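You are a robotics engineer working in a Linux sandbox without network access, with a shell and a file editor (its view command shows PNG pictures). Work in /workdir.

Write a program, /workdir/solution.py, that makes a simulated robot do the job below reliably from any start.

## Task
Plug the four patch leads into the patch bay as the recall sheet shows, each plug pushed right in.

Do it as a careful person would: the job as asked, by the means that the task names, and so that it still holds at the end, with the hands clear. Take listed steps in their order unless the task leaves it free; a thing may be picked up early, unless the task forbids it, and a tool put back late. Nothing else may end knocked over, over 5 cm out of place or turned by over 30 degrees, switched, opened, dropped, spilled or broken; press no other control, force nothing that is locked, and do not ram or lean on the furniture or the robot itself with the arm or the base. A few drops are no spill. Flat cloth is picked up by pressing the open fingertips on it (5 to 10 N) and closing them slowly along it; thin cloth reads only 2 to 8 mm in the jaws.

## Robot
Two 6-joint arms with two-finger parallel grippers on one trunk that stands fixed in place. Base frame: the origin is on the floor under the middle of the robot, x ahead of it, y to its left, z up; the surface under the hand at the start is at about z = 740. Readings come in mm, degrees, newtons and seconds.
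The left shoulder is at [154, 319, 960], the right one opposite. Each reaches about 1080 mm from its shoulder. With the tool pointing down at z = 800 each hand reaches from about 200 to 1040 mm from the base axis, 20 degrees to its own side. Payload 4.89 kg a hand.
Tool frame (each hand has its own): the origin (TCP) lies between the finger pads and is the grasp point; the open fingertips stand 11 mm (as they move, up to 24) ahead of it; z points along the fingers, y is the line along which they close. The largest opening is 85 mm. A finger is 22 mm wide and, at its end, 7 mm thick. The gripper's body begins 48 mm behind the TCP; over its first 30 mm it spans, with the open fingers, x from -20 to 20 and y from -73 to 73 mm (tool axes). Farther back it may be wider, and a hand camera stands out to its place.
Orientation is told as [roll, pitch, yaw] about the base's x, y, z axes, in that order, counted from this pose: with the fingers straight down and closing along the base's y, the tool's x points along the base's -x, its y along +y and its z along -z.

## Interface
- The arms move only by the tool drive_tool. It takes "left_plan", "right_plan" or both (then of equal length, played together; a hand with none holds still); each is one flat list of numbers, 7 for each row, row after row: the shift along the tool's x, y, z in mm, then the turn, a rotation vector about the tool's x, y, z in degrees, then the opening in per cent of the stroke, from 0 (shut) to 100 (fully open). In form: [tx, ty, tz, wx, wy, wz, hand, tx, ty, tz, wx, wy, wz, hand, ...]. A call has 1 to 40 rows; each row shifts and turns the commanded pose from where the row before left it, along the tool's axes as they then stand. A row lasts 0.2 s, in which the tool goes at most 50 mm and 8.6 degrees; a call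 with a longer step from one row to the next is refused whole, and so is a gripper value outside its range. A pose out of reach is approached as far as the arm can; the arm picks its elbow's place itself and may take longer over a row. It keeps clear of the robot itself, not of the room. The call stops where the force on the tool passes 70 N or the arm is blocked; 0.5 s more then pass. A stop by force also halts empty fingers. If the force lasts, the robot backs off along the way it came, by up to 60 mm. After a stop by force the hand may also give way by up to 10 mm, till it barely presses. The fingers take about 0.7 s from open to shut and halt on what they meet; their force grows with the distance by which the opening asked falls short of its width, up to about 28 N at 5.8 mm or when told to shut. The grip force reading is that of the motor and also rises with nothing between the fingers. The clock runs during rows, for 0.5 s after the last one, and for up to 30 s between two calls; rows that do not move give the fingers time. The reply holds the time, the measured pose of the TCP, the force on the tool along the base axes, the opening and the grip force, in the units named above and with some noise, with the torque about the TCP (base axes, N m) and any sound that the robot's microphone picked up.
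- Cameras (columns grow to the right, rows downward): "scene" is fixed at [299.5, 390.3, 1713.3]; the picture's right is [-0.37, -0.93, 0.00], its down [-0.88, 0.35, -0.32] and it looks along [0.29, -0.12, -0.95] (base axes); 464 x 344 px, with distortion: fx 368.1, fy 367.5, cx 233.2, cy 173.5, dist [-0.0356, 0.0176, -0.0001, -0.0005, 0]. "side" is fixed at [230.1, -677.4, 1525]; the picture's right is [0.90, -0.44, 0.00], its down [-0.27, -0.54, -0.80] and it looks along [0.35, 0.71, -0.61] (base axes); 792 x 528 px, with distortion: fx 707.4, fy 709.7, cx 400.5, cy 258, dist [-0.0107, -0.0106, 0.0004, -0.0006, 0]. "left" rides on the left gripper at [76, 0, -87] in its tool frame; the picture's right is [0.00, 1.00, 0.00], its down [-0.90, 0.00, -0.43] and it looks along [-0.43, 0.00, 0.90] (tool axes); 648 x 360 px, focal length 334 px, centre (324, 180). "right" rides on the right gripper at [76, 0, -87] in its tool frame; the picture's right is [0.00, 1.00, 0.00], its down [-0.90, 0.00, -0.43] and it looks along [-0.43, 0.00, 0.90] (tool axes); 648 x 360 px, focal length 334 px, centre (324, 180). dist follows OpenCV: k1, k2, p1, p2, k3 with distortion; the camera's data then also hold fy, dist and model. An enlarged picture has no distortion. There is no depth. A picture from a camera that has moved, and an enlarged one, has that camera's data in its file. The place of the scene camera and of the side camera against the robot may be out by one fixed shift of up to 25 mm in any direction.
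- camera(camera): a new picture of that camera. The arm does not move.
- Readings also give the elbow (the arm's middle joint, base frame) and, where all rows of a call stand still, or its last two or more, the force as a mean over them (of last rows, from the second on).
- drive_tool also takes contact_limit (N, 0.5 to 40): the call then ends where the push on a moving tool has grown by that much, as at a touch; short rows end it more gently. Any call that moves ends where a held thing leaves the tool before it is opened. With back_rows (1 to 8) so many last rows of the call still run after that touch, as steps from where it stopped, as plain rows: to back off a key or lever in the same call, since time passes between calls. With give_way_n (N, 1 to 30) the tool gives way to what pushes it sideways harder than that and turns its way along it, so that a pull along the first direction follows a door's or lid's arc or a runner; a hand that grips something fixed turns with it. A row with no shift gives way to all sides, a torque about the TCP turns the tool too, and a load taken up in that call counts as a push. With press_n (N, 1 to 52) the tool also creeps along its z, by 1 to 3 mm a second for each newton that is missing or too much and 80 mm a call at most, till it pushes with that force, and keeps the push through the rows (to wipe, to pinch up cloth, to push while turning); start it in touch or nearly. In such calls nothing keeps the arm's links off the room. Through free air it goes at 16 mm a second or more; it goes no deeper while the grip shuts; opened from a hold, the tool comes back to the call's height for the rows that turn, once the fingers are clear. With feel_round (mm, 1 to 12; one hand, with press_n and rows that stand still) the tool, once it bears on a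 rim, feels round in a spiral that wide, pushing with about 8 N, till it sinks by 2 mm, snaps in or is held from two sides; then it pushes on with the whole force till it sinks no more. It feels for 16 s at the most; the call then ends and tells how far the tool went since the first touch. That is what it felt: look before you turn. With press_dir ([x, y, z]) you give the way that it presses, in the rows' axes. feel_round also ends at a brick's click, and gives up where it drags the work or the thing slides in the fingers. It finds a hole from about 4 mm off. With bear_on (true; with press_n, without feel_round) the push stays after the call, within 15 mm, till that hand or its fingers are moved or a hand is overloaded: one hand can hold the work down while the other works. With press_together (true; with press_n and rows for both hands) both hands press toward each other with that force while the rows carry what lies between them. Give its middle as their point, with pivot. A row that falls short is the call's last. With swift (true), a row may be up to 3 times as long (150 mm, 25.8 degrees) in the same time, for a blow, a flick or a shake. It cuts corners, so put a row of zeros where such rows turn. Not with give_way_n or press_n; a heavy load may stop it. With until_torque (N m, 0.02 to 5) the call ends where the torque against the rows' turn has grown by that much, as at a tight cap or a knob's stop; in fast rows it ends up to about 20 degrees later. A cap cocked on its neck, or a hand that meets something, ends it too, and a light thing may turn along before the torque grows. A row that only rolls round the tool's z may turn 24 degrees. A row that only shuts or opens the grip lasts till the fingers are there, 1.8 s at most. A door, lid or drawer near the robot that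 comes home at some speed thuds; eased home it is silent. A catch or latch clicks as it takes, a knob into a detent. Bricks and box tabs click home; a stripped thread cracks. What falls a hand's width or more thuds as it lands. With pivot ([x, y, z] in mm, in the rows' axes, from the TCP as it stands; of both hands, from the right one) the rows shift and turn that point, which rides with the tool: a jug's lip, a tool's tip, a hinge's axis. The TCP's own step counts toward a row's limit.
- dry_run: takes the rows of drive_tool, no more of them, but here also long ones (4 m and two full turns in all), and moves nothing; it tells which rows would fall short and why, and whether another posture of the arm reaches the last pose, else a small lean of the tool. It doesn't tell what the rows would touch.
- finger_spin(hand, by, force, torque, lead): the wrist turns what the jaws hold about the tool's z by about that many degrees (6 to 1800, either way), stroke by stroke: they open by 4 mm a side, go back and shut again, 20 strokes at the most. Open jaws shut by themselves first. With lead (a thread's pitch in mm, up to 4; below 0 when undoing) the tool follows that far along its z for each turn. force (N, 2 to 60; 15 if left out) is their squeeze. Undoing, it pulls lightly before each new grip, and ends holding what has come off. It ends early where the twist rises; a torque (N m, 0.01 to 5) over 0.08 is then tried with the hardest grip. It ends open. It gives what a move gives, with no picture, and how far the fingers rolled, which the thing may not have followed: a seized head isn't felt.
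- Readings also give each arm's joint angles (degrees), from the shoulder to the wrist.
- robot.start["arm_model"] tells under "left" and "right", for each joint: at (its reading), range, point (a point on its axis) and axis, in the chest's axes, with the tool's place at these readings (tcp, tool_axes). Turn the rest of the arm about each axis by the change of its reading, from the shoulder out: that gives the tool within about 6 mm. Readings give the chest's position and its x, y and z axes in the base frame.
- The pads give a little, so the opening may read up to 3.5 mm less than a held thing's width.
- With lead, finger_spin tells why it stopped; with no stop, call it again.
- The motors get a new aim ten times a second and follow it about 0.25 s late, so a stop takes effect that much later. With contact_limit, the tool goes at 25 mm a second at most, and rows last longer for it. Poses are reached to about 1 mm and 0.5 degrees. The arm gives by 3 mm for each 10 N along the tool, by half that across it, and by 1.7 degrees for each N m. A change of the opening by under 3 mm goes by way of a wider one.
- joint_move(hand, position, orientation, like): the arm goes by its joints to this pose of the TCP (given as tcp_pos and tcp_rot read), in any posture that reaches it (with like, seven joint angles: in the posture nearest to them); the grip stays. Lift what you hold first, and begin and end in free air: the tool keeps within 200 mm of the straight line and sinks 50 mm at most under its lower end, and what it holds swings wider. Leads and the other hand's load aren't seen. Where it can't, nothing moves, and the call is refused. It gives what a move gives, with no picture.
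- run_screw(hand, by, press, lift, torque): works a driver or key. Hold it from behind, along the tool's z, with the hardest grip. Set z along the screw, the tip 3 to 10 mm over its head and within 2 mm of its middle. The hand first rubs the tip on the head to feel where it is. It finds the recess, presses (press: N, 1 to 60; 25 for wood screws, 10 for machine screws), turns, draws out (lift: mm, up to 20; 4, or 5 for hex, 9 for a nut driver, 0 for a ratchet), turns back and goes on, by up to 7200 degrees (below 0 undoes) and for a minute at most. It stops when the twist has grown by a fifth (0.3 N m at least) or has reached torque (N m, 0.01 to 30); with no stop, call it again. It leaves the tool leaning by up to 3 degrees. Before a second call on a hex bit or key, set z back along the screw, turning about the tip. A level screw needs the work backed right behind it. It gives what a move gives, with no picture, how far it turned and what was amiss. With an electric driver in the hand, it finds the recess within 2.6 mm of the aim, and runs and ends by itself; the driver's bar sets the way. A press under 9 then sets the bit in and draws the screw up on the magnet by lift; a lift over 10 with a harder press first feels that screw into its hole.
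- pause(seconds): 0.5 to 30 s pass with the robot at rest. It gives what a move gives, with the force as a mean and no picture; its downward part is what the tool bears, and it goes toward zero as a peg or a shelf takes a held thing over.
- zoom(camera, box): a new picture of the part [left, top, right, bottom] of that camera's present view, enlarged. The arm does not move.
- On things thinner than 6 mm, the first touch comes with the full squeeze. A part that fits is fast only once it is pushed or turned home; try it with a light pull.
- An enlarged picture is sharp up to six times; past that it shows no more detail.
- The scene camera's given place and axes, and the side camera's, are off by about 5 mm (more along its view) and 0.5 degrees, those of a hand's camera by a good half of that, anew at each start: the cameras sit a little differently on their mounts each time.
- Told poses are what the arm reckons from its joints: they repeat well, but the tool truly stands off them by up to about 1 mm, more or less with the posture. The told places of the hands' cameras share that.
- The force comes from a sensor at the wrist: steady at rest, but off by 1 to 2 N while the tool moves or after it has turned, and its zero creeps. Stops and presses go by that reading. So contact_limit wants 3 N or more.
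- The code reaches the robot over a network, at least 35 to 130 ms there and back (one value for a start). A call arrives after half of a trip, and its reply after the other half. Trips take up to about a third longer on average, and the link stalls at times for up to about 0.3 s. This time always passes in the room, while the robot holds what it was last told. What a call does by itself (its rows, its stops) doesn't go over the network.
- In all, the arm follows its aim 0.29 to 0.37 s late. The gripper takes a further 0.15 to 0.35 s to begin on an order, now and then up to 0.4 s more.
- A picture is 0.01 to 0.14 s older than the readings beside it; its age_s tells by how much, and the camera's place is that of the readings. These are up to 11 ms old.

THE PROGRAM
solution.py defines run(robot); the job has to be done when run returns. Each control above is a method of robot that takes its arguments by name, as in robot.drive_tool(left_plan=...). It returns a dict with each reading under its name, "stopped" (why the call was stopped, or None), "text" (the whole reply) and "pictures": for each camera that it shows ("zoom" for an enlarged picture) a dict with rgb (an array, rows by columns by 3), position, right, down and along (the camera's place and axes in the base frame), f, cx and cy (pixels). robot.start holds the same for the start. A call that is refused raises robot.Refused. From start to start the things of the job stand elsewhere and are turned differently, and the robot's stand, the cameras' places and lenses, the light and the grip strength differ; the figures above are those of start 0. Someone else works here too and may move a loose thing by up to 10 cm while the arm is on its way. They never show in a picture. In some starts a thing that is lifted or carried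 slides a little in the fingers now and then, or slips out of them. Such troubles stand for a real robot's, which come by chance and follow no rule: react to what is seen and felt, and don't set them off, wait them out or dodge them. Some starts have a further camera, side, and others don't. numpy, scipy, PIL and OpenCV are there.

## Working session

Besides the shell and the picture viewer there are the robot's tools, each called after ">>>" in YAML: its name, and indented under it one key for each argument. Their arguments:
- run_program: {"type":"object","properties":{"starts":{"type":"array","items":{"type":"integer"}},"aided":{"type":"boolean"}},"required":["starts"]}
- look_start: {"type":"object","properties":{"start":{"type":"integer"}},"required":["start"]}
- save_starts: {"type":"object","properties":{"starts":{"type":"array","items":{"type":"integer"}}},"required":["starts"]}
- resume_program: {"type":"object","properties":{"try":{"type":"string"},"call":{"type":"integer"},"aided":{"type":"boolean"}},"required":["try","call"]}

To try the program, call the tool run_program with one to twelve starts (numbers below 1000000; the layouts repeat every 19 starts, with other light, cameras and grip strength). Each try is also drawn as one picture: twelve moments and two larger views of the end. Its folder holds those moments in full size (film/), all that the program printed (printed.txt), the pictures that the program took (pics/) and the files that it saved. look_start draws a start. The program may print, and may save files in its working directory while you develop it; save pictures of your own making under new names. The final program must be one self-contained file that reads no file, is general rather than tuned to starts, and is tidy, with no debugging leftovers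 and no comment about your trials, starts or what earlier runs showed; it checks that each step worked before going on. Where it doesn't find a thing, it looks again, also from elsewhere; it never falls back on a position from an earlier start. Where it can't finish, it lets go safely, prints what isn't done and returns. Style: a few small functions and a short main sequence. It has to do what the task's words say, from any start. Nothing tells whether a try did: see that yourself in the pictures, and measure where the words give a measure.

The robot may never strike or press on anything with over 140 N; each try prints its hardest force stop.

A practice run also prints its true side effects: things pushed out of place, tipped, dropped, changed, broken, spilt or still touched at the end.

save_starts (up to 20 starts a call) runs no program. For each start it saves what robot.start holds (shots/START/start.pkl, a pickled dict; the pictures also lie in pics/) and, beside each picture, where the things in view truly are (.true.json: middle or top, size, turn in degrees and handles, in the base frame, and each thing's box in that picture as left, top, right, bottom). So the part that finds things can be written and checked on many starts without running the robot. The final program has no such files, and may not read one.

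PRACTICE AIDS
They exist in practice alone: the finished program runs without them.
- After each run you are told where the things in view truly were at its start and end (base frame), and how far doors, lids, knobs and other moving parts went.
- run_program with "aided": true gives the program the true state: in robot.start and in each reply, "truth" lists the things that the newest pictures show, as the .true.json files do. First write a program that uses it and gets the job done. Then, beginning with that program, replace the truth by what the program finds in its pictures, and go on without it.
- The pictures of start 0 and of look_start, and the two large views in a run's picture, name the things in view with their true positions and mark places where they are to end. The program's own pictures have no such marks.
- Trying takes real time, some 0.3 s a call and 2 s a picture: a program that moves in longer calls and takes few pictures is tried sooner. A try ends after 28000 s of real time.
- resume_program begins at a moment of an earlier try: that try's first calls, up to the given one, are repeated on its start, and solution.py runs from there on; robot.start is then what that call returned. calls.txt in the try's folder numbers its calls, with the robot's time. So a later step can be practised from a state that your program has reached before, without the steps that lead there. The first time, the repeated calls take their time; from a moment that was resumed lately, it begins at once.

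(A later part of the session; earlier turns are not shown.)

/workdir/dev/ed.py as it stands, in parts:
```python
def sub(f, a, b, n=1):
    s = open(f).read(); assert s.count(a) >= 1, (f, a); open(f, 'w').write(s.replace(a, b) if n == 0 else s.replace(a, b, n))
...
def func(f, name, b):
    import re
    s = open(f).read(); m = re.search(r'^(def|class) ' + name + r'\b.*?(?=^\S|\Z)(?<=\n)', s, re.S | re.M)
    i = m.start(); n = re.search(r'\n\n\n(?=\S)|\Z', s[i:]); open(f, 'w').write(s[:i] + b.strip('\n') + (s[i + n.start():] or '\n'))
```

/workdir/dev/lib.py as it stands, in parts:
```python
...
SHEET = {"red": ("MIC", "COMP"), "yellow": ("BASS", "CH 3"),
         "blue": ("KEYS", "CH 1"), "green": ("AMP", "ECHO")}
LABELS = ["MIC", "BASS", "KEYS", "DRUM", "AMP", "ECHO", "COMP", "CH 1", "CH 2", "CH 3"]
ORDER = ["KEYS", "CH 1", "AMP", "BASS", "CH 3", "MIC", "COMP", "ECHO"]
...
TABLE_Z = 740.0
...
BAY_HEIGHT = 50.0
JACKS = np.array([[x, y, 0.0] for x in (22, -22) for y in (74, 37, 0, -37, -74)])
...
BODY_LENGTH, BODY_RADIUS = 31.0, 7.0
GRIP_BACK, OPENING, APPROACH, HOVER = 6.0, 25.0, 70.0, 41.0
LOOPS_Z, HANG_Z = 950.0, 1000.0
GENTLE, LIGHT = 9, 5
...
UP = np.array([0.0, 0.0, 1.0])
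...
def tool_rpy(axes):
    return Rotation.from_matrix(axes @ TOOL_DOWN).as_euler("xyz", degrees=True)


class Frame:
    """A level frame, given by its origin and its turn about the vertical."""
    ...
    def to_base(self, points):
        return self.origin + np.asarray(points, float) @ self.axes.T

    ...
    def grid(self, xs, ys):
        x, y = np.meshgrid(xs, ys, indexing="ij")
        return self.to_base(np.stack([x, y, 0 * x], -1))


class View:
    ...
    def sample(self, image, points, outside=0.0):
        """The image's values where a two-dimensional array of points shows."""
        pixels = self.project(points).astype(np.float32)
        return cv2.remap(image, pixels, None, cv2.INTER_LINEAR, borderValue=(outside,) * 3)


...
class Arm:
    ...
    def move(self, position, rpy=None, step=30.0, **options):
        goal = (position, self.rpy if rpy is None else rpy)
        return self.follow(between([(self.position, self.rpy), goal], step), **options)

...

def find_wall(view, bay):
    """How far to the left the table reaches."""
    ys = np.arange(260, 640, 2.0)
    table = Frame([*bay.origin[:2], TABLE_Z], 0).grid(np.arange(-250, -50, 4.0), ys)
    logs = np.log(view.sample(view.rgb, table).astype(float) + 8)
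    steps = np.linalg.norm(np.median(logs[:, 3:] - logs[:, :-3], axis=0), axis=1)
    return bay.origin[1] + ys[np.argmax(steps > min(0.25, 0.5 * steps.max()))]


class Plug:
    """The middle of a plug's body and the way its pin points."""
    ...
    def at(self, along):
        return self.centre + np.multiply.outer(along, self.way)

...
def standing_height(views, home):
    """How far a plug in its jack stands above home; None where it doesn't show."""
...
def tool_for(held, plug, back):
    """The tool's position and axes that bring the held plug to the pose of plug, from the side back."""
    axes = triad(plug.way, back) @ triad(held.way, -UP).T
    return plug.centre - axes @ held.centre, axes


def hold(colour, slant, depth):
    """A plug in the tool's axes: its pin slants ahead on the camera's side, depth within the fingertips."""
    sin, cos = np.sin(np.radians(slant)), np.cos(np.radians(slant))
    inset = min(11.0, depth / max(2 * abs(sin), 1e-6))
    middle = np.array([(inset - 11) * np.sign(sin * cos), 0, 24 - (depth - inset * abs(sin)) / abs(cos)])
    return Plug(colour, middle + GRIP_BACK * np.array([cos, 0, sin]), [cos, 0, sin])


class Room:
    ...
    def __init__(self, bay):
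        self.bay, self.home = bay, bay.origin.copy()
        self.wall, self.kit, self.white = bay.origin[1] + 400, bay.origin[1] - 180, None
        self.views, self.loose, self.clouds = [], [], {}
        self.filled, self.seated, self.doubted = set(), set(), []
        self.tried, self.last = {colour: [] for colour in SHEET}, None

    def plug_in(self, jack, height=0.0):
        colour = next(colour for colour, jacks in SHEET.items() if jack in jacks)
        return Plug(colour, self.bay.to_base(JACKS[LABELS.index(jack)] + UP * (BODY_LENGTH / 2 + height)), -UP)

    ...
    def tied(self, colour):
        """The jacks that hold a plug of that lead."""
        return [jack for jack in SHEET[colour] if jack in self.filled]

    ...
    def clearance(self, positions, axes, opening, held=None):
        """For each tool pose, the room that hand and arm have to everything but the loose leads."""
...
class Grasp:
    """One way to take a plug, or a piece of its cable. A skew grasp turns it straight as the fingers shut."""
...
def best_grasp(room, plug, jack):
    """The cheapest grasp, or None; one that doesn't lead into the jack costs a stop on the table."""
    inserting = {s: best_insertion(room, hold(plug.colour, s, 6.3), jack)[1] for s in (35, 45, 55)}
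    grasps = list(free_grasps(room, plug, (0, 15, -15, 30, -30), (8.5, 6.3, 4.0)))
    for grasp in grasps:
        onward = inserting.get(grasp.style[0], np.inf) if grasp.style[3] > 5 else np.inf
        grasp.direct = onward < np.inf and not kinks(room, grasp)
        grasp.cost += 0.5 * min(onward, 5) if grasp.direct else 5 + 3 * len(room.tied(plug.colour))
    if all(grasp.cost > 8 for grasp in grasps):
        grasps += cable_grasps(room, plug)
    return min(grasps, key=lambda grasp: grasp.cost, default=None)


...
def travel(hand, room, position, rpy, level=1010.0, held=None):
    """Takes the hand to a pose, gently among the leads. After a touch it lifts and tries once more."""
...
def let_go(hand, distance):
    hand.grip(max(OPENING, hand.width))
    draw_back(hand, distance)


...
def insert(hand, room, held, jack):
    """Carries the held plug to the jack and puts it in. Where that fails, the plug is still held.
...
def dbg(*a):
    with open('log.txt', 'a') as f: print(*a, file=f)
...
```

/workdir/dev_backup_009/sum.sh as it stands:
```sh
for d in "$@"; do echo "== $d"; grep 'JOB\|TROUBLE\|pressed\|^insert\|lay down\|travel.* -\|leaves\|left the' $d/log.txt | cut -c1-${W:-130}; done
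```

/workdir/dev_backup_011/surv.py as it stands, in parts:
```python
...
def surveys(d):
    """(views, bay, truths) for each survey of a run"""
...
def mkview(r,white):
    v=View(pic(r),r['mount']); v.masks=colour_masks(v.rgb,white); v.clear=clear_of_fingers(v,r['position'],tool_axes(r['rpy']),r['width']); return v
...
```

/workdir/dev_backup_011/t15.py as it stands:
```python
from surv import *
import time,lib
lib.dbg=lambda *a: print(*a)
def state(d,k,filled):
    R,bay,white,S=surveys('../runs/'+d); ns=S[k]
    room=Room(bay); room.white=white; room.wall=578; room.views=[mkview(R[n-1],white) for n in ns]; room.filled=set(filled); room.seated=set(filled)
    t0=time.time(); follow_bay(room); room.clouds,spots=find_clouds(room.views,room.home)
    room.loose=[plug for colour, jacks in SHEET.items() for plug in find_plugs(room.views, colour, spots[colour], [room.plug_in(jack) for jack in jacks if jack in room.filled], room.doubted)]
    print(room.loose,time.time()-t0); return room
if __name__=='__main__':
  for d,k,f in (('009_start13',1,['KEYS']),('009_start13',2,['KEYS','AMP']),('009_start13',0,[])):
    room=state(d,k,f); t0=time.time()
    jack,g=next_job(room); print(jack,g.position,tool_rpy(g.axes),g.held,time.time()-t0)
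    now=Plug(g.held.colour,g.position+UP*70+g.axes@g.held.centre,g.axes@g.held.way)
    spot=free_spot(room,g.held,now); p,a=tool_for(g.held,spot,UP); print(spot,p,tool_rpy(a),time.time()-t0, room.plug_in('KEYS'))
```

```bash
cd /workdir/dev; cat p5_act.py dbg.py
```

```text
# ---------------------------------------------------------------- moving and looking

def path_clearance(room, poses, opening, held=None):
    positions, axes = np.array([p for p, _ in poses]), np.array([tool_axes(r) for _, r in poses])
    return room.clearance(positions, axes, opening, held).min()


def route_to(hand, room, goal, level, held):
    """A way to the goal pose that crosses the table no lower than level."""
    start, routes = (hand.position, hand.rpy), []
    for inward in (0.0, 0.5, 1.0):
        raised = [(p + max(level - p[2], 0) * np.array([-inward, -0.2 * inward, 1]), r) for p, r in (start, goal)]
        front = np.array([room.home[0] - 210, room.home[1] + 40, level])
        for via in ([], [(front, (start[1] + goal[1]) / 2)], [(front, start[1]), (front, goal[1])]):
            routes.append(between([start, raised[0], *via, raised[1], goal], 25.0 if held else 45.0))
    route = max(routes, key=lambda poses: min(path_clearance(room, poses, hand.width, held), 0.0))
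    dbg("travel", 0 if route is routes[0] else "detour", round(path_clearance(room, route, hand.width, held), 1))
    return route


def travel(hand, room, position, rpy, level=1010.0, held=None):
    """Takes the hand to a pose, gently among the leads. After a touch it lifts and tries once more."""
    for _ in range(2):
        route = route_to(hand, room, (np.asarray(position, float), np.asarray(rpy, float)), level, held)
        if all(hand.follow(list(poses), rest=2, **{"contact_limit": GENTLE} if low else {})
               for low, poses in groupby(route, key=lambda pose: bool(room.views) and pose[0][2] < LOOPS_Z)):
            return
    raise Trouble("the hand was stopped on its way")


def look(hand, room, box=None):
    view = hand.look(box)
    view.masks = colour_masks(view.rgb, room.white)
    view.clear = clear_of_fingers(view, hand.position, hand.axes, hand.width)
    return view


def go_and_see(hand, room, target, distance, rpy, below=-10.0):
    """Aims the camera at target, from a place nearer to the robot where that is out of reach."""
    position, rpy = viewpoint(target, distance, rpy, below)
    for _ in range(30):
        if path_clearance(room, [(position, rpy)], hand.opening) > 5:
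            break
        position = position - [8, 0, 3]
    travel(hand, room, position, rpy, level=1010.0 if room.views else position[2])


def find_bay(robot, hand):
    """Finds the bay and sets the hand camera right by its jacks."""
    bay, score = spot_bay(View(robot.start["pictures"]["scene"]), [750, 200], 350)
    hand.move([*hand.position[:2], 1070], [0, 0, 0])
    for x, y in ((650, 180), (780, 180), (700, 0), (700, 300), (720, 160)):
        if score < 0.6:
            hand.move(*viewpoint([x, y, TABLE_Z], 520, [0, 0, 0], -10.0), rest=2)
            bay, score = spot_bay(hand.look(), [x, y], 250)
        if score < 0.6:
            continue
        room, pictures = Room(bay), []
        for distance, rpy in ((300, [0, 0, 0]), (200, [0, 10, -60]), (200, [0, -20, 0]), (200, [0, 10, 60])):
            go_and_see(hand, room, bay.origin, distance, np.add(rpy, [0, 0, bay.yaw]), 8.0)
            pictures.append(hand.look().picture)
        result, score = calibrate(pictures, bay), 0.0
        if result:
            room, hand.mount = Room(result[0]), result[1]
            room.white = label_white(View(pictures[0], hand.mount), room.bay)
            return room
    return None


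def follow_bay(room):
    """Notes whether the bay has been moved, and which of its jacks show empty."""
    spotted, score = max((spot_bay(view, room.bay.origin, 130) for view in room.views[1::2]), key=lambda s: s[1])
    bay, empty = refit_bay(room.views, spotted if score > 0.33 else room.bay)
    if sum(empty.values()) > 3 and np.linalg.norm(bay.to_base(JACKS) - room.bay.to_base(JACKS), axis=1).max() > 5:
        dbg("BAY MOVED", room.bay.origin, room.bay.yaw, "->", bay.origin, bay.yaw)
        room.bay = bay
    dbg("bay", round(score, 2), bay.origin - room.bay.origin, round(bay.yaw - room.bay.yaw, 1), dict(empty))
    room.filled -= {jack for jack in empty if empty[jack] > 1}
    room.seated &= room.filled


def survey(hand, room, yaw):
    """Looks at the table from four sides and notes where the bay and the leads are."""
    views, near = [], sum(plug.centre[0] > room.home[0] - 200 for plug in room.loose)
    middle = room.home[:2] - [45 * (near + len(room.filled) < len(ORDER)), 0]
    for x, y, distance, pitch, roll in ((-90, 60, 500, -22, 0), (-85, 50, 530, 0, 20),
                                        (-70, 70, 470, 14, 0), (-85, 170, 520, 0, 0)):
        go_and_see(hand, room, [*middle + [x, y], TABLE_Z], distance, [roll, pitch, yaw])
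        if hand.opening:
            hand.grip(0.0)
        views.append(look(hand, room))
    first, room.views = not room.views, views
    follow_bay(room)
    room.clouds, spots = find_clouds(views, room.home)
    room.loose = [plug for colour in SHEET for plug in find_plugs(
        views, colour, spots[colour], [room.plug_in(jack) for jack in room.tied(colour)], room.doubted)]
    if first:
        room.wall = find_wall(views[-1], room.bay)
        room.kit = min([room.kit] + [plug.centre[1] - 40 for plug in room.loose])
    dbg_survey(hand, room)


def inspect(hand, room):
    """Looks at the plugs from low down, and doubts those that stand too high."""
    views = []
    for yaw in (-25, 25):
        go_and_see(hand, room, room.bay.origin + UP * 15, 300, [0, -30, room.bay.yaw + yaw], -5.0)
        views.append(look(hand, room))
    room.seated -= {jack for jack in ORDER if (standing_height(views, room.plug_in(jack)) or 0) > 4}


# ---------------------------------------------------------------- handling a plug

def draw_back(hand, distance):
    """Takes the open hand back along its fingers; where a cable holds it, by another way first."""
    for way in (None, UP, -hand.axes[:, 1], hand.axes[:, 1], [-1, 0, 0]):
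        if way is not None:
            hand.move(hand.position + 40 * np.array(way), step=20.0, contact_limit=LIGHT)
        start = hand.position
        if hand.move(start - hand.axes[:, 2] * distance, step=20.0, contact_limit=LIGHT):
            return
        dbg("TROUBLE caught")
        distance = max(distance - np.linalg.norm(hand.position - start), 30)
        hand.move(hand.position + hand.axes[:, 2] * 15, contact_limit=LIGHT)


def let_go(hand, distance):
    hand.grip(max(OPENING, hand.width))
    draw_back(hand, distance)


def back_off(hand):
    """Sets down what the hand holds and draws back."""
    if not hand.opening and hand.width > 1.5:
        hand.move([*hand.position[:2], min(hand.position[2], TABLE_Z + 30)], step=10.0, contact_limit=4)
    let_go(hand, 60)


def confirm(hand, room, grasp):
    """The grasp set right by a close look at the plug."""
    view = look(hand, room)
    plug = fit_plug(room.views + [view, view], grasp.plug)
    dbg("close look", grasp.plug, "->", plug, Patch(view, plug).quality(plug), "true", dbg_near(hand, plug))
    if (Patch(view, plug).quality(plug) or 0) < 0.6:
        room.doubted.append(grasp.plug.centre)
        raise Trouble("the plug isn't where it was seen")
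    return Grasp(settled(room, plug), *grasp.style)


def pick(hand, room, grasp):
    """Takes the plug and lifts it; gives its pose in the tool's axes."""
    hand.opening = grasp.opening
    travel(hand, room, grasp.position + grasp.back * APPROACH, tool_rpy(grasp.axes))
    least, most = (1.5, 9.5) if grasp.on_cable else (11.5, 16.5)
    grasp = grasp if grasp.on_cable else confirm(hand, room, grasp)
    poses = between([(hand.position, hand.rpy), (grasp.position + grasp.back * 8, tool_rpy(grasp.axes))], 15.0)
    if not hand.follow(poses, contact_limit=GENTLE):
        raise Trouble("something lies in the way to the plug")
    hand.move(grasp.position, tool_rpy(grasp.axes), step=4.0, contact_limit=6)
    hand.grip(0.0)
    lift = UP if grasp.plug.centre[2] > room.bay.origin[2] else unit(grasp.back + UP)
    if not (least < hand.width < most and hand.move(hand.position + lift * APPROACH, step=15.0, contact_limit=18)):
        raise Trouble("the plug didn't come up with the fingers")
    return grasp.held


def lay_down(hand, room, held):
    spot = free_spot(room, held)
    dbg("lay down at", spot)
    position, axes = tool_for(held, spot, UP)
    travel(hand, room, position + UP * 50, tool_rpy(axes), 845.0 if room.tied(held.colour) else HANG_Z + 30, held)
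    hand.move(position, step=5.0, contact_limit=LIGHT)
    let_go(hand, APPROACH)


def press(hand, force, rows, **options):
    """Presses straight down; tells whether the plug was heard to snap in."""
    hand.heard = ""
    hand.drive([STILL] * rows, press_n=force, press_dir=(-hand.axes[2]).tolist(), **options)
    return "snap" in hand.heard


def sticks(hand):
    """Whether the held plug resists a light pull."""
    press(hand, 1, 5)
    return hand.width > 11.5 and not hand.move(hand.position + UP * 10, step=2.0, contact_limit=5)


def aim(hand, room, jack):
    """Whether the bay is where it was seen; sets it right by the jack where that shows a little off."""
    view, shifts = look(hand, room), {}
    for k, pixel in spot_holes(view, room.bay, 8).items():
        ray = view.ray(pixel)
        shifts[LABELS[k]] = view.position + ray * (room.bay.origin - view.position)[2] / ray[2] - room.bay.to_base(JACKS[k])
    dbg("aim", shifts.get(jack), len(shifts))
    if jack in shifts and np.linalg.norm(shifts[jack]) > 1.5:
        room.bay = Frame(room.bay.origin + shifts[jack], room.bay.yaw)
    return (jack in shifts or any(np.linalg.norm(shift) < 2.5 for shift in shifts.values())) and not room.filled & set(shifts)


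def enter(hand, room, held, jack, back):
    """From over the jack, pushes the held plug in and lets go of it; tells whether it went in."""
    seen = held_pose(look(hand, room, [180, 160, 468, 320]), hand.position, hand.axes, held)
    dbg("in hand: expected", held, "seen", seen)
    position, axes = tool_for(seen if seen.quality > 1.8 else held, room.plug_in(jack, PIN_LENGTH + 3), back)
    hand.move(position, tool_rpy(axes), step=8.0, contact_limit=GENTLE)
    snapped = press(hand, 17, 5, feel_round=6)
    if not snapped and not sticks(hand):
        return False
    snapped = snapped or press(hand, 18, 10)
    dbg("pressed", hand.position - position + UP * 32, snapped)
    room.filled.add(jack)
    let_go(hand, 110)
    if (standing_height([look(hand, room)], room.plug_in(jack)) or 0) < 4 and snapped:
        room.seated.add(jack)
    return True


def insert(hand, room, held, jack):
    """Carries the held plug to the jack and puts it in. Where that fails, the plug is still held.

    A loose lead is lifted till its other plug hangs; let down far out, that ends propped against the bay.
    """
    back, cost = best_insertion(room, held, jack)
    dbg("insert", jack, "back", back * 100, cost)
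    if cost == np.inf:
        return False
    position, axes = tool_for(held, room.plug_in(jack, HOVER), back)
    rpy, lane = tool_rpy(axes), position + back * room.lane(held.colour)
    room.tried[held.colour].append((position, axes))
    travel(hand, room, lane, rpy, 845.0 if room.tied(held.colour) else HANG_Z + 30, held)
    if hand.move(position, rpy, step=15.0, contact_limit=LIGHT) and aim(hand, room, jack):
        if enter(hand, room, held, jack, back):
            room.tried[held.colour].pop()
            return True
        hand.move(position, rpy, step=8.0, contact_limit=18)
    dbg("TROUBLE no entry")
    if hand.width < 11.5 or not hand.move(position + back * 100, rpy, step=15.0, contact_limit=LIGHT):
        raise Trouble("the plug was lost at the jack")
    return False


def push_home(hand, room, jack):
    """Takes a plug that stands in its jack by the neck, and pushes on the end of its body."""
    home = room.plug_in(jack)
    way = hold(home.colour, 50, 0.0).way
    held = Plug(home.colour, [9, 0, 22] + (BODY_LENGTH / 2 + 5) * way, way)
    back, cost = best_insertion(room.without(jack), held, jack)
    dbg("JOB push home", jack, back * 100, cost)
    if cost == np.inf:
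        raise Trouble("there is no room to push the plug home")
    position, axes = tool_for(held, home, back)
    hand.opening = OPENING
    travel(hand, room, position - axes[:, 2] * 80, tool_rpy(axes))
    height = standing_height([look(hand, room)], home) or 0
    hand.move(position + UP * max(height, 0), step=10.0, contact_limit=GENTLE)
    hand.grip(0.0)
    there = hand.width > 3
    if there:
        press(hand, 24, 12)
    else:
        room.filled.remove(jack)
    let_go(hand, 110)
    if there and (standing_height([look(hand, room)], home) or 0) < 4:
        room.seated.add(jack)


# ---------------------------------------------------------------- the job

def work(hand, room):
    """Does the next thing that is left to do; tells whether it found any."""
    if room.filled - room.seated:
        push_home(hand, room, min(room.filled - room.seated, key=ORDER.index))
        return True
    jack, grasp = next_job(room)
    if grasp:
        dbg("JOB", jack, grasp.plug, grasp.style, grasp.direct, grasp.on_cable, round(grasp.cost, 1))
        room.last = grasp.plug.colour
        room.tried[room.last].append((grasp.position, grasp.axes))
        room.seated.discard(jack)
        held = pick(hand, room, grasp)
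        room.filled.discard(jack)
        if not (grasp.direct and insert(hand, room, held, jack)):
            lay_down(hand, room, held)
    return bool(grasp)


def run(robot):
    hand = Arm(robot, "left")
    Arm(robot, "right").move([400, -380, 1120], [0, 0, 0])
    room, setbacks = find_bay(robot, hand), 0
    if not room:
        print("Not done: the patch bay wasn't found.")
        return
    for _ in range(20):
        try:
            survey(hand, room, (0, -30, 30)[setbacks % 3])
            if len(room.seated) == len(ORDER):
                inspect(hand, room)
            if len(room.seated) == len(ORDER) or setbacks > 7:
                break
            if hand.reply["time"] > 1000: break  # dbg
            setbacks += not work(hand, room)
        except (Trouble, robot.Refused) as trouble:
            dbg("TROUBLE", trouble)
            setbacks += 1
            back_off(hand)
    hand.move(hand.position + [-80, 0, 0], contact_limit=GENTLE)
    hand.move([*hand.position[:2], 1080], contact_limit=GENTLE)
    missing = [jack for jack in ORDER if jack not in room.seated]
    print("Not done: no plug is home in " + ", ".join(missing) if missing else "All four leads are plugged in.")


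import pickle
np.set_printoptions(precision=1, suppress=True, linewidth=220)
DBG = dict(truth=[], n=0)
def dbg(*a):
    with open('log.txt', 'a') as f: print(*a, file=f)
def dbg_log(a, options):
    r = a.reply
    extra = [l for l in r['text'].split('\n') if not l.startswith(('left', 'right', 'chest', 'time', 'stops so far'))]
    dbg('   .', r['time'], a.side[0], a.position, a.rpy, 'F', a.force, 'w', a.width, r[a.side + '_gripper_force'], [k for k in options], (r['stopped'] or '')[:200], [e[:300] for e in extra if not e.startswith('stopped')] or '')
def dbg_picture(a, r):
    DBG['truth'] = r.get('truth', []); DBG['n'] += 1
    DBG.setdefault('recent', []).append(DBG['truth'])
    pic = list(r['pictures'].values())[0]
    with open('data.pkl', 'ab') as f:
        pickle.dump(dict(n=DBG['n'], truth=DBG['truth'], position=a.position, rpy=a.rpy, width=a.width, mount=a.mount, pic={k: v for k, v in pic.items() if k != 'rgb'}), f)
    dbg('   picture', DBG['n'])
def dbg_true(tr):
    out = []
    for col in SHEET:
        L = [t for t in tr if t['name'] == col + ' patch lead']
        for t in tr:
            if t['name'] == col + ' plug' and L:
                c = np.array(t['centre']); ends = [e for e in L[0]['corners'] if abs(np.linalg.norm(c - e) - 34) < 2.5]
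                if ends:
                    e = min(ends, key=lambda e: abs(np.degrees(np.arccos(unit(np.array(e) - c)[2])) - t['tilt']) / 3 + abs(np.linalg.norm(c - e) - 34))
                    out.append(Plug(col, c - 9.5 * unit(c - e), c - e))
    return out
def dbg_plugs(hand, room):
    out = []
    for tr in DBG['recent'][-4:][::-1]:
        out += [p for p in dbg_true(tr) if all(np.linalg.norm(p.centre - q.centre) > 6 for q in out)]
    return [p for p in out if all(np.linalg.norm(p.centre - room.plug_in(j).centre) > 10 for j in room.seated)]
def dbg_near(hand, plug):
    P = [p for p in dbg_true(DBG['truth']) if p.colour == plug.colour and np.linalg.norm(p.centre - plug.centre) < 30]
    return min(P, key=lambda p: np.linalg.norm(p.centre - plug.centre)) if P else plug
def dbg_held(hand, held):
    p = dbg_near(hand, Plug(held.colour, hand.position + hand.axes @ held.centre, hand.axes @ held.way, -1))
    return Plug(p.colour, (p.centre - hand.position) @ hand.axes, p.way @ hand.axes, p.quality)
def dbg_survey(hand, room):
    T = []
    for tr in DBG['recent'][-4:][::-1]:
        T += [(t['name'][0], np.array(t['centre'])) for t in tr if t['name'].endswith(' plug') and all(np.linalg.norm(np.array(t['centre']) - q) > 4 for _, q in T)]
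    err = lambda p: min([np.linalg.norm(p.at(9.5) - q) for c, q in T if c == p.colour[0]] + [99])
    dbg("SURVEY wall", round(room.wall), "kit", round(room.kit), sorted(room.seated), sorted(room.filled - room.seated), ' '.join(f"{p.colour[0]}{p.quality * 100:.0f}" + (f"(e{err(p):.0f})" if T and err(p) > 6 else '') for p in room.loose), 'missing', 8 - len(room.filled) - len(room.loose))
    dbg("   loose", room.loose)
```

```bash
cd /workdir/dev; cat t15.py; cat ed.py; cat sum.sh; cat sv.py; cat rd.py; ls ../runs; ls; nproc; free -g
```

```text
from surv import *
import time,lib,sys
lib.dbg=lambda *a: print(*a)
def state(d,k,filled):
    R,bay,white,S=surveys('../runs/'+d); ns=S[k]
    L=[l for l in open('../runs/'+d+'/log.txt') if l.startswith('SURVEY')][k]
    room=Room(bay); room.white=white; room.wall=int(L.split()[2]); room.kit=int(L.split()[4]); room.views=[mkview(R[n-1],white) for n in ns]
    if filled is None: filled=[j for j in ORDER if "'"+j+"'" in L]
    room.filled=set(filled); room.seated=set(filled)
    t0=time.time(); follow_bay(room); room.clouds,spots=find_clouds(room.views,room.home)
    room.loose=[plug for colour in SHEET for plug in find_plugs(room.views, colour, spots[colour], [room.plug_in(jack) for jack in room.tied(colour)], room.doubted)]
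    print(filled,room.loose,round(time.time()-t0,1)); return room
if __name__=='__main__':
  for a in sys.argv[1:]:
    d,k,*last=a.split(':'); room=state(d,int(k),None); room.last=last[0] if last else None; t0=time.time()
    jack,g=next_job(room); print('->',jack,g and (g.position,tool_rpy(g.axes),g.style),round(time.time()-t0,1))
def sub(f, a, b, n=1):
    s = open(f).read(); assert s.count(a) >= 1, (f, a); open(f, 'w').write(s.replace(a, b) if n == 0 else s.replace(a, b, n))
def tail(f, a, b):
    s = open(f).read(); open(f, 'w').write(s[:s.index(a)] + b)
def func(f, name, b):
    import re
    s = open(f).read(); m = re.search(r'^(def|class) ' + name + r'\b.*?(?=^\S|\Z)(?<=\n)', s, re.S | re.M)
    i = m.start(); n = re.search(r'\n\n\n(?=\S)|\Z', s[i:]); open(f, 'w').write(s[:i] + b.strip('\n') + (s[i + n.start():] or '\n'))
for d in "$@"; do echo "== $d: $(tail -n 3 $d/printed.txt | cut -c1-200)"; grep 'JOB\|TROUBLE\|pressed.*False\|lay down\|MOVED\|missing [1-9]\|(e[0-9]' $d/log.txt | sed 's/ \+/ /g; s/SURVEY wall [0-9]* kit [-0-9]* \[.*\] \[.*\] /  seen /' | cut -c1-${W:-110}; done
# montage of one survey view per round: sv.py DIR cols scale view k...
from surv import *
import sys
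R,bay,white,S=surveys(sys.argv[1]); ims=[]
for k in (sys.argv[5:] or range(len(S))):
    n=S[int(k)][int(sys.argv[4])]; im=cv2.imread(R[n-1]['file'])[:300,90:560].copy(); cv2.putText(im,f"s{k} p{n}",(5,20),0,0.6,(0,255,255),2); ims.append(im)
montage(ims,int(sys.argv[2]),float(sys.argv[3]))
import pickle,glob,cv2,sys,numpy as np
def records(d):
    out=[]
    with open(d+'/data.pkl','rb') as f:
        while True:
            try: out.append(pickle.load(f))
            except EOFError: break
    fs=[f for f in sorted(glob.glob(d+'/pics/*.png'),key=lambda f:int(f.split('/')[-1].split('_')[0])) if not f.split('/')[-1].startswith('000_') and f.endswith(('_left.png','_zoom.png'))]
    fs=fs[-len(out):]
    for r,f in zip(out,fs): r['file']=f
    return out
def pic(r):
    p=dict(r['pic']); p['rgb']=cv2.imread(r['file'])[...,::-1].copy(); return p
def montage(ims,cols,sc,name='/workdir/dev/m.png'):
    ims=[cv2.resize(i,None,fx=sc,fy=sc,interpolation=cv2.INTER_AREA) for i in ims]
    while len(ims)%cols: ims.append(ims[0]*0)
    cv2.imwrite(name,np.vstack([np.hstack(ims[i:i+cols]) for i in range(0,len(ims),cols)]))
if __name__=='__main__':
    R=records(sys.argv[1]); ims=[]
    for n in sys.argv[4:]:
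        im=cv2.imread(R[int(n)-1]['file']); cv2.putText(im,n,(5,25),0,0.8,(0,255,255),2); ims.append(im)
    montage(ims,int(sys.argv[2]),float(sys.argv[3]))
002_start0
003_start0
004_start0
005_start0
005_start1
005_start11
005_start14
005_start16
005_start18
005_start2
005_start3
005_start5
005_start6
005_start7
005_start9
006_start0
007_start1
008_start1
009_start13
009_start2
009_start9
010_start0
010_start1
010_start13
011_start0
011_start1
012_start0
012_start13
013_start0
013_start6
base.py
build.sh
data5.py
dbg.py
det.py
ed.py
exp1.py
geo1.py
geo2.py
lib.py
m.png
m1.png
mont.py
p0_head.py
p1_bay.py
p2_arm.py
p3_see.py
p4_plan.py
p5_act.py
rd.py
scenes0.png
scenes1.png
sum.sh
surv.py
sv.py
t1.py
t10.py
t11.py
t12.py
t13.py
t14.py
t15.py
t16.py
t17.py
t18.py
t19.py
t2.py
t3.py
t4.py
t5.py
t6.py
t7.py
t8.py
t9.py
util.py
2
               total        used        free      shared  buff/cache   available
Mem:               3           0           3           0           0           3
Swap:              0           0           0
```

```bash
cd /workdir; W=150 sh dev/sum.sh runs/013_start6; ls runs/013_start6 runs/013_start6/pics | head -40
```

```text
== runs/013_start6: Not done: no plug is home in BASS, CH 3, MIC, COMP, ECHO
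JOB KEYS <blue [597.8 188.1 747. ] [-14. -99. -0.] q0.96> (35, 0, 0, 6.3) True False 1.2
JOB CH 1 <blue [661. 198.5 769.3] [-75. 25. -61.] q0.99> (45, 0, 0, 8.5) True False 0.5
JOB AMP <green [553. 157. 747.] [-33. -95. 0.] q1.00> (45, 0, 0, 6.3) True False 0.9
JOB MIC <red [618.8 404.1 747. ] [-92. -40. -0.] q0.96> (-30, 15, 0, 6.3) False False 6.6
lay down at <red [552.8 221.5 747. ] [-87. -50. 0.] q1.00>
JOB BASS <yellow [594.1 495. 747. ] [-38. 92. 0.] q0.97> (45, 0, 0, 6.3) False False 6.3
lay down at <yellow [552.8 281.5 747. ] [-100. 0. 0.] q1.00>
  seen r99 r98 y98 g99 missing 1
JOB BASS <yellow [529.8 269. 747. ] [-78. -63. -0.] q0.98> (210, 0, 0, 6.3) False False 6.6
lay down at <yellow [552.8 191.5 747. ] [-87. -50. 0.] q1.00>
  seen r99 y97 g99 missing 2
JOB BASS <yellow [549.1 193.9 747. ] [-72. -70. 0.] q0.97> (45, 0, 0, 6.3) False False 6.2
lay down at <yellow [577.8 221.5 747. ] [-87. -50. 0.] q1.00>
  seen r100 r99 y99 g100 missing 1
JOB BASS <yellow [542.9 222. 747. ] [-69. -73. 0.] q0.99> (210, 0, 0, 6.3) False False 7.1
lay down at <yellow [577.8 221.5 747. ] [-87. -50. 0.] q1.00>
  seen r100 r98 y98 g100 missing 1
JOB BASS <yellow [546.3 218.2 747. ] [-71. -71. 0.] q0.98> (-30, 0, 0, 6.3) False False 6.8
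lay down at <yellow [577.8 221.5 747. ] [-87. -50. 0.] q1.00>
  seen r100 r98 y98 g99 missing 1
JOB BASS <yellow [546.4 218.2 747. ] [-71. -71. 0.] q0.98> (45, -30, 0, 6.3) False False 7.0
lay down at <yellow [577.8 221.5 747. ] [-87. -50. 0.] q1.00>
  seen r100 r99 y99 g99 missing 1
JOB BASS <yellow [541.1 223.6 747. ] [-74. -68. 0.] q0.99> (155, 0, 0, 6.3) False False 6.7
lay down at <yellow [552.8 221.5 747. ] [-87. -50. 0.] q1.00>
  seen r100 r98 y99 g100 missing 1
JOB BASS <yellow [548.6 220.9 747. ] [-64. -77. 0.] q0.99> (20, -15, 0, 6.3) False False 7.3
lay down at <yellow [552.8 221.5 747. ] [-87. -50. 0.] q1.00>
  seen r100 r98 y97 g100 missing 1
JOB BASS <yellow [546.6 220. 747. ] [-66. -75. 0.] q0.97> (-30, -30, 0, 6.3) False False 7.3
lay down at <yellow [552.8 221.5 747. ] [-87. -50. 0.] q1.00>
  seen r100 r98 y99 g100 missing 1
JOB BASS <yellow [539.7 220.2 747. ] [-72. -69. 0.] q0.99> (210, 30, 0, 6.3) False False 7.4
lay down at <yellow [552.8 221.5 747. ] [-87. -50. 0.] q1.00>
  seen r100 r98 y99 g100 missing 1
runs/013_start6:
calls.txt
data.pkl
film
film.png
log.txt
pics
printed.txt
solution.py

runs/013_start6/pics:
000_left.json
000_left.png
000_right.json
000_right.png
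000_scene.json
000_scene.png
000_side.json
000_side.png
005_left.json
005_left.png
008_left.json
008_left.png
010_left.json
010_left.png
013_left.json
013_left.png
017_left.json
017_left.png
019_left.json
019_left.png
021_left.json
021_left.png
024_left.json
024_left.png
029_left.json
029_left.png
043_left.json
043_left.png
044_zoom.json
```

```bash
cd /workdir/dev; cat surv.py; python3 sv.py ../runs/013_start6 2 1.0 3 0 3 4 5; python3 t15.py 013_start6:5
```

```text
import re
from lib import *
from rd import *
def surveys(d):
    """(views, bay, truths) for each survey of a run"""
    R=records(d); L=open(d+'/log.txt').read().split('\n')
    cal=[l for l in L if l.startswith('calib')][-1]
    v=[float(x) for x in re.findall(r'-?\d+\.\d*',cal.split(']')[0])]
    bay=Frame(v[:3],v[3]); out=[]; ns=[]
    first=None
    for l in L:
        if l.startswith('   picture'): ns.append(int(l.split()[1]))
        if l.startswith('calib'): first=ns[-4]
        if l.startswith('SURVEY'): out.append(ns[-4:])
    white=label_white(View(pic(R[first-1]),R[-1]['mount']),bay)
    return R,bay,white,out
def mkview(r,white):
    v=View(pic(r),r['mount']); v.masks=colour_masks(v.rgb,white); v.clear=clear_of_fingers(v,r['position'],tool_axes(r['rpy']),r['width']); return v
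def truths(rs):
    out=[]; cen=[]
    for r in rs[::-1]:
        out+=[p for p in dbg_true(r['truth']) if all(np.linalg.norm(p.centre-q.centre)>6 for q in out)]
    for r in rs[::-1]:
        for t in r['truth']:
            if t['name'].endswith(' plug'):
                c=np.array(t['centre'])
                if all(np.linalg.norm(c-p.at(8.5))>5 for p in out): out.append(Plug(t['name'].split()[0],c+[0,0,8.5*(t['tilt']<10 or t['tilt']>170)],-UP,-1))
    return out
bay 0.51 [-0.4  0.3 -0.2] 0.0 {'BASS': 1, 'DRUM': 3, 'ECHO': 3, 'COMP': 3, 'CH 2': 2, 'CH 3': 3}
['KEYS', 'CH 1', 'AMP'] [<red [532.8 222.1 746.8] [-52. -85.   1.] q0.99>, <red [461.3 320.5 747.2] [-88. -48.  -1.] q0.98>, <yellow [529.8 269.1 747.9] [-78. -63.  -1.] q0.98>, <green [669.5 226.5 770.1] [-78.  -5. -62.] q0.99>] 8.5
  option <yellow [529.8 269.1 747. ] [-78. -63.  -0.] q0.98> BASS (210, 0, 0, 6.3) False False 6.93
-> BASS (array([529.7, 269. , 767. ]), array([   0. ,   30. , -141.3]), (210, 0, 0, 6.3)) 0.4
```

View /workdir/dev/m.png

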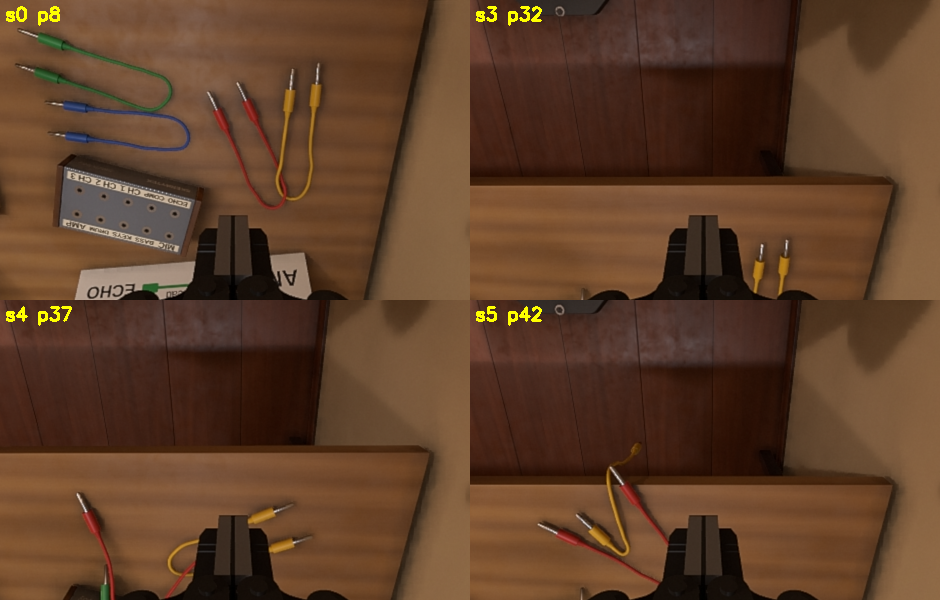

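```bash
cd /workdir/dev; cat > t20.py <<'E'
from surv import *
import glob,lib
lib.dbg=lambda *a: None
def wall2(view, bay, q=25):
    ys = np.arange(260, 640, 2.0)
    table = Frame([*bay.origin[:2], TABLE_Z], 0).grid(np.arange(-270, 60, 4.0), ys)
    logs = np.log(view.sample(view.rgb, table).astype(float) + 8)
    steps = np.percentile(np.linalg.norm(logs[:, 3:] - logs[:, :-3], axis=-1), q, axis=0)
    k=np.argmax(steps > min(0.2, 0.5 * steps.max()))
    return round(bay.origin[1] + ys[k]), round(steps[:max(k-4,1)].max(),2), round(steps[k:k+6].max(),2), round(steps.max(),2)
for d in sorted(glob.glob('../runs/0*')):
    try:
        R,bay,white,S=surveys(d)
        v=mkview(R[S[0][-1]-1],white)
    except Exception as e:
        print(d,'x',repr(e)[:50]); continue
    print(d, bay.origin, round(find_wall(v,bay)), wall2(v,bay), wall2(v,bay,15))
E
python3 t20.py
```

```text
../runs/002_start0 x FileNotFoundError(2, 'No such file or directory')
../runs/003_start0 x FileNotFoundError(2, 'No such file or directory')
../runs/004_start0 x FileNotFoundError(2, 'No such file or directory')
../runs/005_start0 x FileNotFoundError(2, 'No such file or directory')
../runs/005_start1 x FileNotFoundError(2, 'No such file or directory')
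../runs/005_start11 x FileNotFoundError(2, 'No such file or directory')
../runs/005_start14 x FileNotFoundError(2, 'No such file or directory')
../runs/005_start16 x FileNotFoundError(2, 'No such file or directory')
../runs/005_start18 x FileNotFoundError(2, 'No such file or directory')
../runs/005_start2 x FileNotFoundError(2, 'No such file or directory')
../runs/005_start3 x FileNotFoundError(2, 'No such file or directory')
../runs/005_start5 x FileNotFoundError(2, 'No such file or directory')
../runs/005_start6 x FileNotFoundError(2, 'No such file or directory')
../runs/005_start7 x FileNotFoundError(2, 'No such file or directory')
../runs/005_start9 x FileNotFoundError(2, 'No such file or directory')
../runs/006_start0 x FileNotFoundError(2, 'No such file or directory')
../runs/007_start1 x IndexError('list index out of range')
../runs/008_start1 [757.1 231.9 788.6] 678 (680, np.float64(0.06), np.float64(0.93), np.float64(0.93)) (680, np.float64(0.04), np.float64(0.87), np.float64(0.87))
../runs/009_start13 [851.1 136.6 790.1] 579 (579, np.float64(0.04), np.float64(0.94), np.float64(0.94)) (579, np.float64(0.03), np.float64(0.89), np.float64(0.89))
../runs/009_start2 [784.5 122.  789.5] 578 (578, np.float64(0.04), np.float64(0.91), np.float64(0.91)) (578, np.float64(0.03), np.float64(0.81), np.float64(0.81))
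../runs/009_start9 [853.2 142.2 789.2] 576 (576, np.float64(0.04), np.float64(1.11), np.float64(1.11)) (576, np.float64(0.03), np.float64(1.07), np.float64(1.07))
../runs/010_start0 [717.3 197.4 790.7] 627 (627, np.float64(0.04), np.float64(1.01), np.float64(1.01)) (627, np.float64(0.03), np.float64(0.9), np.float64(0.9))
../runs/010_start1 [757.1 232.  788.5] 676 (678, np.float64(0.06), np.float64(1.15), np.float64(1.15)) (678, np.float64(0.03), np.float64(1.04), np.float64(1.04))
../runs/010_start13 [851.  136.7 790.3] 579 (579, np.float64(0.04), np.float64(0.99), np.float64(0.99)) (579, np.float64(0.03), np.float64(0.91), np.float64(0.91))
../runs/011_start0 [717.4 197.3 789.9] 481 (457, np.float64(0.04), np.float64(0.04), np.float64(0.06)) (457, np.float64(0.02), np.float64(0.03), np.float64(0.04))
../runs/011_start1 [757.1 232.  788.6] 550 (492, np.float64(0.02), np.float64(0.02), np.float64(0.03)) (492, np.float64(0.01), np.float64(0.02), np.float64(0.03))
../runs/012_start0 [717.3 197.4 790.9] 627 (627, np.float64(0.05), np.float64(0.96), np.float64(0.96)) (627, np.float64(0.04), np.float64(0.9), np.float64(0.9))
../runs/012_start13 [851.  136.6 789.6] 579 (579, np.float64(0.04), np.float64(0.92), np.float64(0.92)) (579, np.float64(0.04), np.float64(0.85), np.float64(0.85))
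../runs/013_start0 [717.4 197.3 790. ] 627 (629, np.float64(0.05), np.float64(1.01), np.float64(1.01)) (629, np.float64(0.04), np.float64(0.95), np.float64(0.95))
../runs/013_start6 [757.8 251.5 790.2] 538 (678, np.float64(0.05), np.float64(0.99), np.float64(0.99)) (678, np.float64(0.04), np.float64(0.94), np.float64(0.94))
```

```bash
cd /workdir/dev; cp -r ../dev ../dev_backup_013; cat > e1.py <<'E'
from ed import *
func('p3_see.py','find_wall','''
def find_wall(view, bay):
    """How far to the left the table reaches: the first edge that runs along its whole depth; None without one."""
    ys = np.arange(260, 640, 2.0)
    table = Frame([*bay.origin[:2], TABLE_Z], 0).grid(np.arange(-270, 60, 4.0), ys)
    logs = np.log(view.sample(view.rgb, table).astype(float) + 8)
    edges = np.flatnonzero(np.percentile(np.linalg.norm(logs[:, 3:] - logs[:, :-3], axis=-1), 20, axis=0) > 0.25)
    return bay.origin[1] + ys[edges[0]] if len(edges) else None
''')
sub('p5_act.py','room.wall = find_wall(views[-1], room.bay)','room.wall = find_wall(views[-1], room.bay) or room.wall')
sub('p5_act.py','''    room.filled -= {jack for jack in empty if empty[jack] > 1}
''','''    room.filled -= {jack for jack in room.filled & set(empty)
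                    if empty[jack] > 1 and standing_height(room.views, room.plug_in(jack)) is None}
''')
sub('p5_act.py','''    return (jack in shifts or any(np.linalg.norm(shift) < 2.5 for shift in shifts.values())) and not room.filled & set(shifts)''',
'''    return jack in shifts or any(np.linalg.norm(shift) < 2.5 for shift in shifts.values())''')
sub('p5_act.py','''    if first:
''','''    for plug, jack in product(room.loose, ORDER):
        if plug.colour == room.plug_in(jack).colour and np.linalg.norm(plug.centre - room.plug_in(jack, 5).centre) < 9:
            room.loose.remove(plug)
            room.filled.add(jack)
    if first:
''')
sub('p4_plan.py','''        self.tried, self.last = {colour: [] for colour in SHEET}, None
''','''        self.tried, self.laid, self.last = {colour: [] for colour in SHEET}, Counter(), None
''')
func('p4_plan.py','kinks','''
def bend(room, grasp):
    """1 where the loose lead curls to the left of the plug's pin, seen from the hand; -1 to the right; else 0."""
    others = [plug.centre - grasp.plug.centre for plug in room.loose if plug.colour == grasp.plug.colour]
    return np.sign(np.cross(grasp.plug.way, sum(others)) @ grasp.back) if len(others) == 2 else 0


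def kinks(room, grasp):
    """Whether the lead would curl away from its second jack, if this plug went into the first."""
    first, second = (JACKS[LABELS.index(jack)] for jack in SHEET[grasp.plug.colour])
    return (second - first)[1] * bend(room, grasp) > 0
''')
sub('p4_plan.py','''        grasp.direct = onward < np.inf and not kinks(room, grasp)
        grasp.cost += 0.5 * min(onward, 5) if grasp.direct else 5 + 3 * len(room.tied(plug.colour))
''','''        direct = 0.5 * min(onward, 5) + 9 * kinks(room, grasp) if onward < np.inf else np.inf
        with_stop = 5 + 2 * kinks(room, grasp) + 3 * (len(room.tied(plug.colour)) + room.laid[plug.colour])
        grasp.direct, grasp.cost = direct < with_stop, grasp.cost + min(direct, with_stop)
''')
func('p4_plan.py','free_spot','''
def free_spot(room, held, curl):
    """Where to put the held plug down: propped before the bay if its lead is tied, else flat, curling toward the bay."""
    if room.tied(held.colour):
        places = [[-115, y, 28 - BAY_HEIGHT] for y in range(-40, 41, 20)]
        spots = [Plug(held.colour, room.bay.to_base(place), room.bay.axes @ [-4, 0, -3]) for place in places]
    else:
        spots = [Plug(held.colour, [*room.home[:2] + [x, 25 - curl * y], TABLE_Z + BODY_RADIUS], [0, -curl, 0])
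                 for x, y in product((-205, -185), (75, 100, 125))]
    others = [room.clouds[colour] for colour in SHEET if colour != held.colour]
    others.append(room.bay.grid(np.arange(-56, 57, 8), np.arange(-110, 111, 10)).reshape(-1, 3))
    others = cKDTree(np.concatenate(others)[:, :2])

    def cost(spot):
        poses = tool_for(held, spot, UP), tool_for(hold(held.colour, 45, 6.3), spot, UP)
        positions, axes = map(np.array, zip(*poses))
        cramped = max(-room.clearance(positions + UP * 3, axes, 40).min(), 0)
        free = others.query(spot.at([0, 30] if room.tied(held.colour) else [-240, -120, 0, 30])[:, :2])[0]
        return cramped + 0.05 * np.maximum(100 - free, 0).sum() + np.linalg.norm(spot.centre - room.home) / 150

    return min(spots, key=cost)
''')
func('p5_act.py','lay_down','''
def lay_down(hand, room, held, curl):
    """Puts the held plug on the table. A loose lead is drawn along as it comes down, so that it lands stretched."""
    spot = free_spot(room, held, curl)
    dbg("lay down at", spot)
    position, axes = tool_for(held, spot, UP)
    if room.tied(held.colour):
        travel(hand, room, position + UP * 50, tool_rpy(axes), 845.0, held)
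    else:
        travel(hand, room, position - spot.way * 200 + UP * 260, tool_rpy(axes), HANG_Z + 30, held)
        hand.move(position + UP * 25, step=20.0, contact_limit=GENTLE)
    hand.move(position, step=5.0, contact_limit=LIGHT)
    room.laid[held.colour] += 1
    room.loose = []
    let_go(hand, APPROACH)
''')
sub('p5_act.py','lay_down(hand, room, held)\n    return','lay_down(hand, room, held, bend(room, grasp) or 1)\n    return')
E
python3 e1.py; sh build.sh; python3 t15.py 013_start6:0 013_start0:0; python3 - <<'E'
import sys; sys.path.insert(0,'/workdir/dev')
from lib import *
# sign check: old kinks vs new
p=Plug('yellow',[600,300,747],[0,-1,0]); q=Plug('yellow',[640,300,747],[0,-1,0])
class R: loose=[p,q]
g=Grasp(p,45,0,0,6.3)
first, second = (JACKS[LABELS.index(jack)] for jack in SHEET['yellow'])
print('old',(second-first)[1]*((q.centre-p.centre)@g.axes[:,1])<0,'new',kinks(R,g),bend(R,g))
E
```

```text
bay 0.82 [-0.3  0.3 -0.2] 0.0 {'KEYS': 3, 'DRUM': 4, 'AMP': 4, 'ECHO': 4, 'COMP': 4, 'CH 1': 4, 'CH 2': 4, 'CH 3': 4, 'MIC': 1, 'BASS': 1}
[] [<red [604.7 448.3 747.3] [-89. -45.   4.] q0.99>, <red [618.7 404.2 747.5] [-91. -41.   5.] q0.98>, <yellow [584.1 542.5 747.2] [-100.    4.   -7.] q0.94>, <yellow [591.5 503.9 748.9] [-100.    7.   -6.] q0.93>, <blue [645.4 181.2 746.8] [-14. -99.  -1.] q0.97>, <blue [597.8 188.1 746.6] [-14. -99.  -1.] q0.96>, <green [507.9 172.5 746.3] [-32. -95.  -6.] q1.00>, <green [553.  156.7 747. ] [-33. -95.   1.] q1.00>] 5.1
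  option <blue [645.4 181.2 747. ] [-14. -99.  -0.] q0.97> KEYS (210, 0, 0, 2.5) False True 13.31
  option <blue [597.8 188.1 747. ] [-14. -99.  -0.] q0.96> KEYS (35, 0, 0, 6.3) True False 1.99
-> KEYS (array([599.7, 201. , 766.7]), array([ 0., 35., 82.]), (35, 0, 0, 6.3)) 1.5
bay 0.8 [-0.1  0.8  0. ] -0.1 {'KEYS': 3, 'DRUM': 3, 'AMP': 4, 'ECHO': 4, 'COMP': 4, 'CH 1': 4, 'CH 2': 4, 'CH 3': 4, 'MIC': 2, 'BASS': 1}
[] [<red [630.8 409.8 747.8] [-98. -10.  16.] q0.96>, <red [635.1 362.5 747.7] [-99.  -5.  16.] q0.96>, <yellow [706.2 476.9 749.3] [-94. -30. -14.] q0.94>, <yellow [689.8 521.5 749.2] [-95. -29. -14.] q0.92>, <blue [549.2 236.9 747.4] [-12. -99.   3.] q0.99>, <blue [596.8 231.8 746.8] [-11. -99.   1.] q0.97>, <green [484.9 109.4 747. ] [-29. -96.   2.] q1.00>, <green [530.8  95.7 746.9] [-29. -96.   2.] q1.00>] 4.8
  option <blue [549.2 236.9 747. ] [-12. -99.   0.] q0.99> KEYS (45, 0, 0, 6.3) True False 1.08
  option <blue [596.8 231.8 747. ] [-11. -99.   0.] q0.97> KEYS (55, 30, 0, 6.3) True False 3.47
-> KEYS (array([551. , 252. , 765.4]), array([ 0. , 45. , 83.2]), (45, 0, 0, 6.3)) 0.7
old False new False 1.0
```

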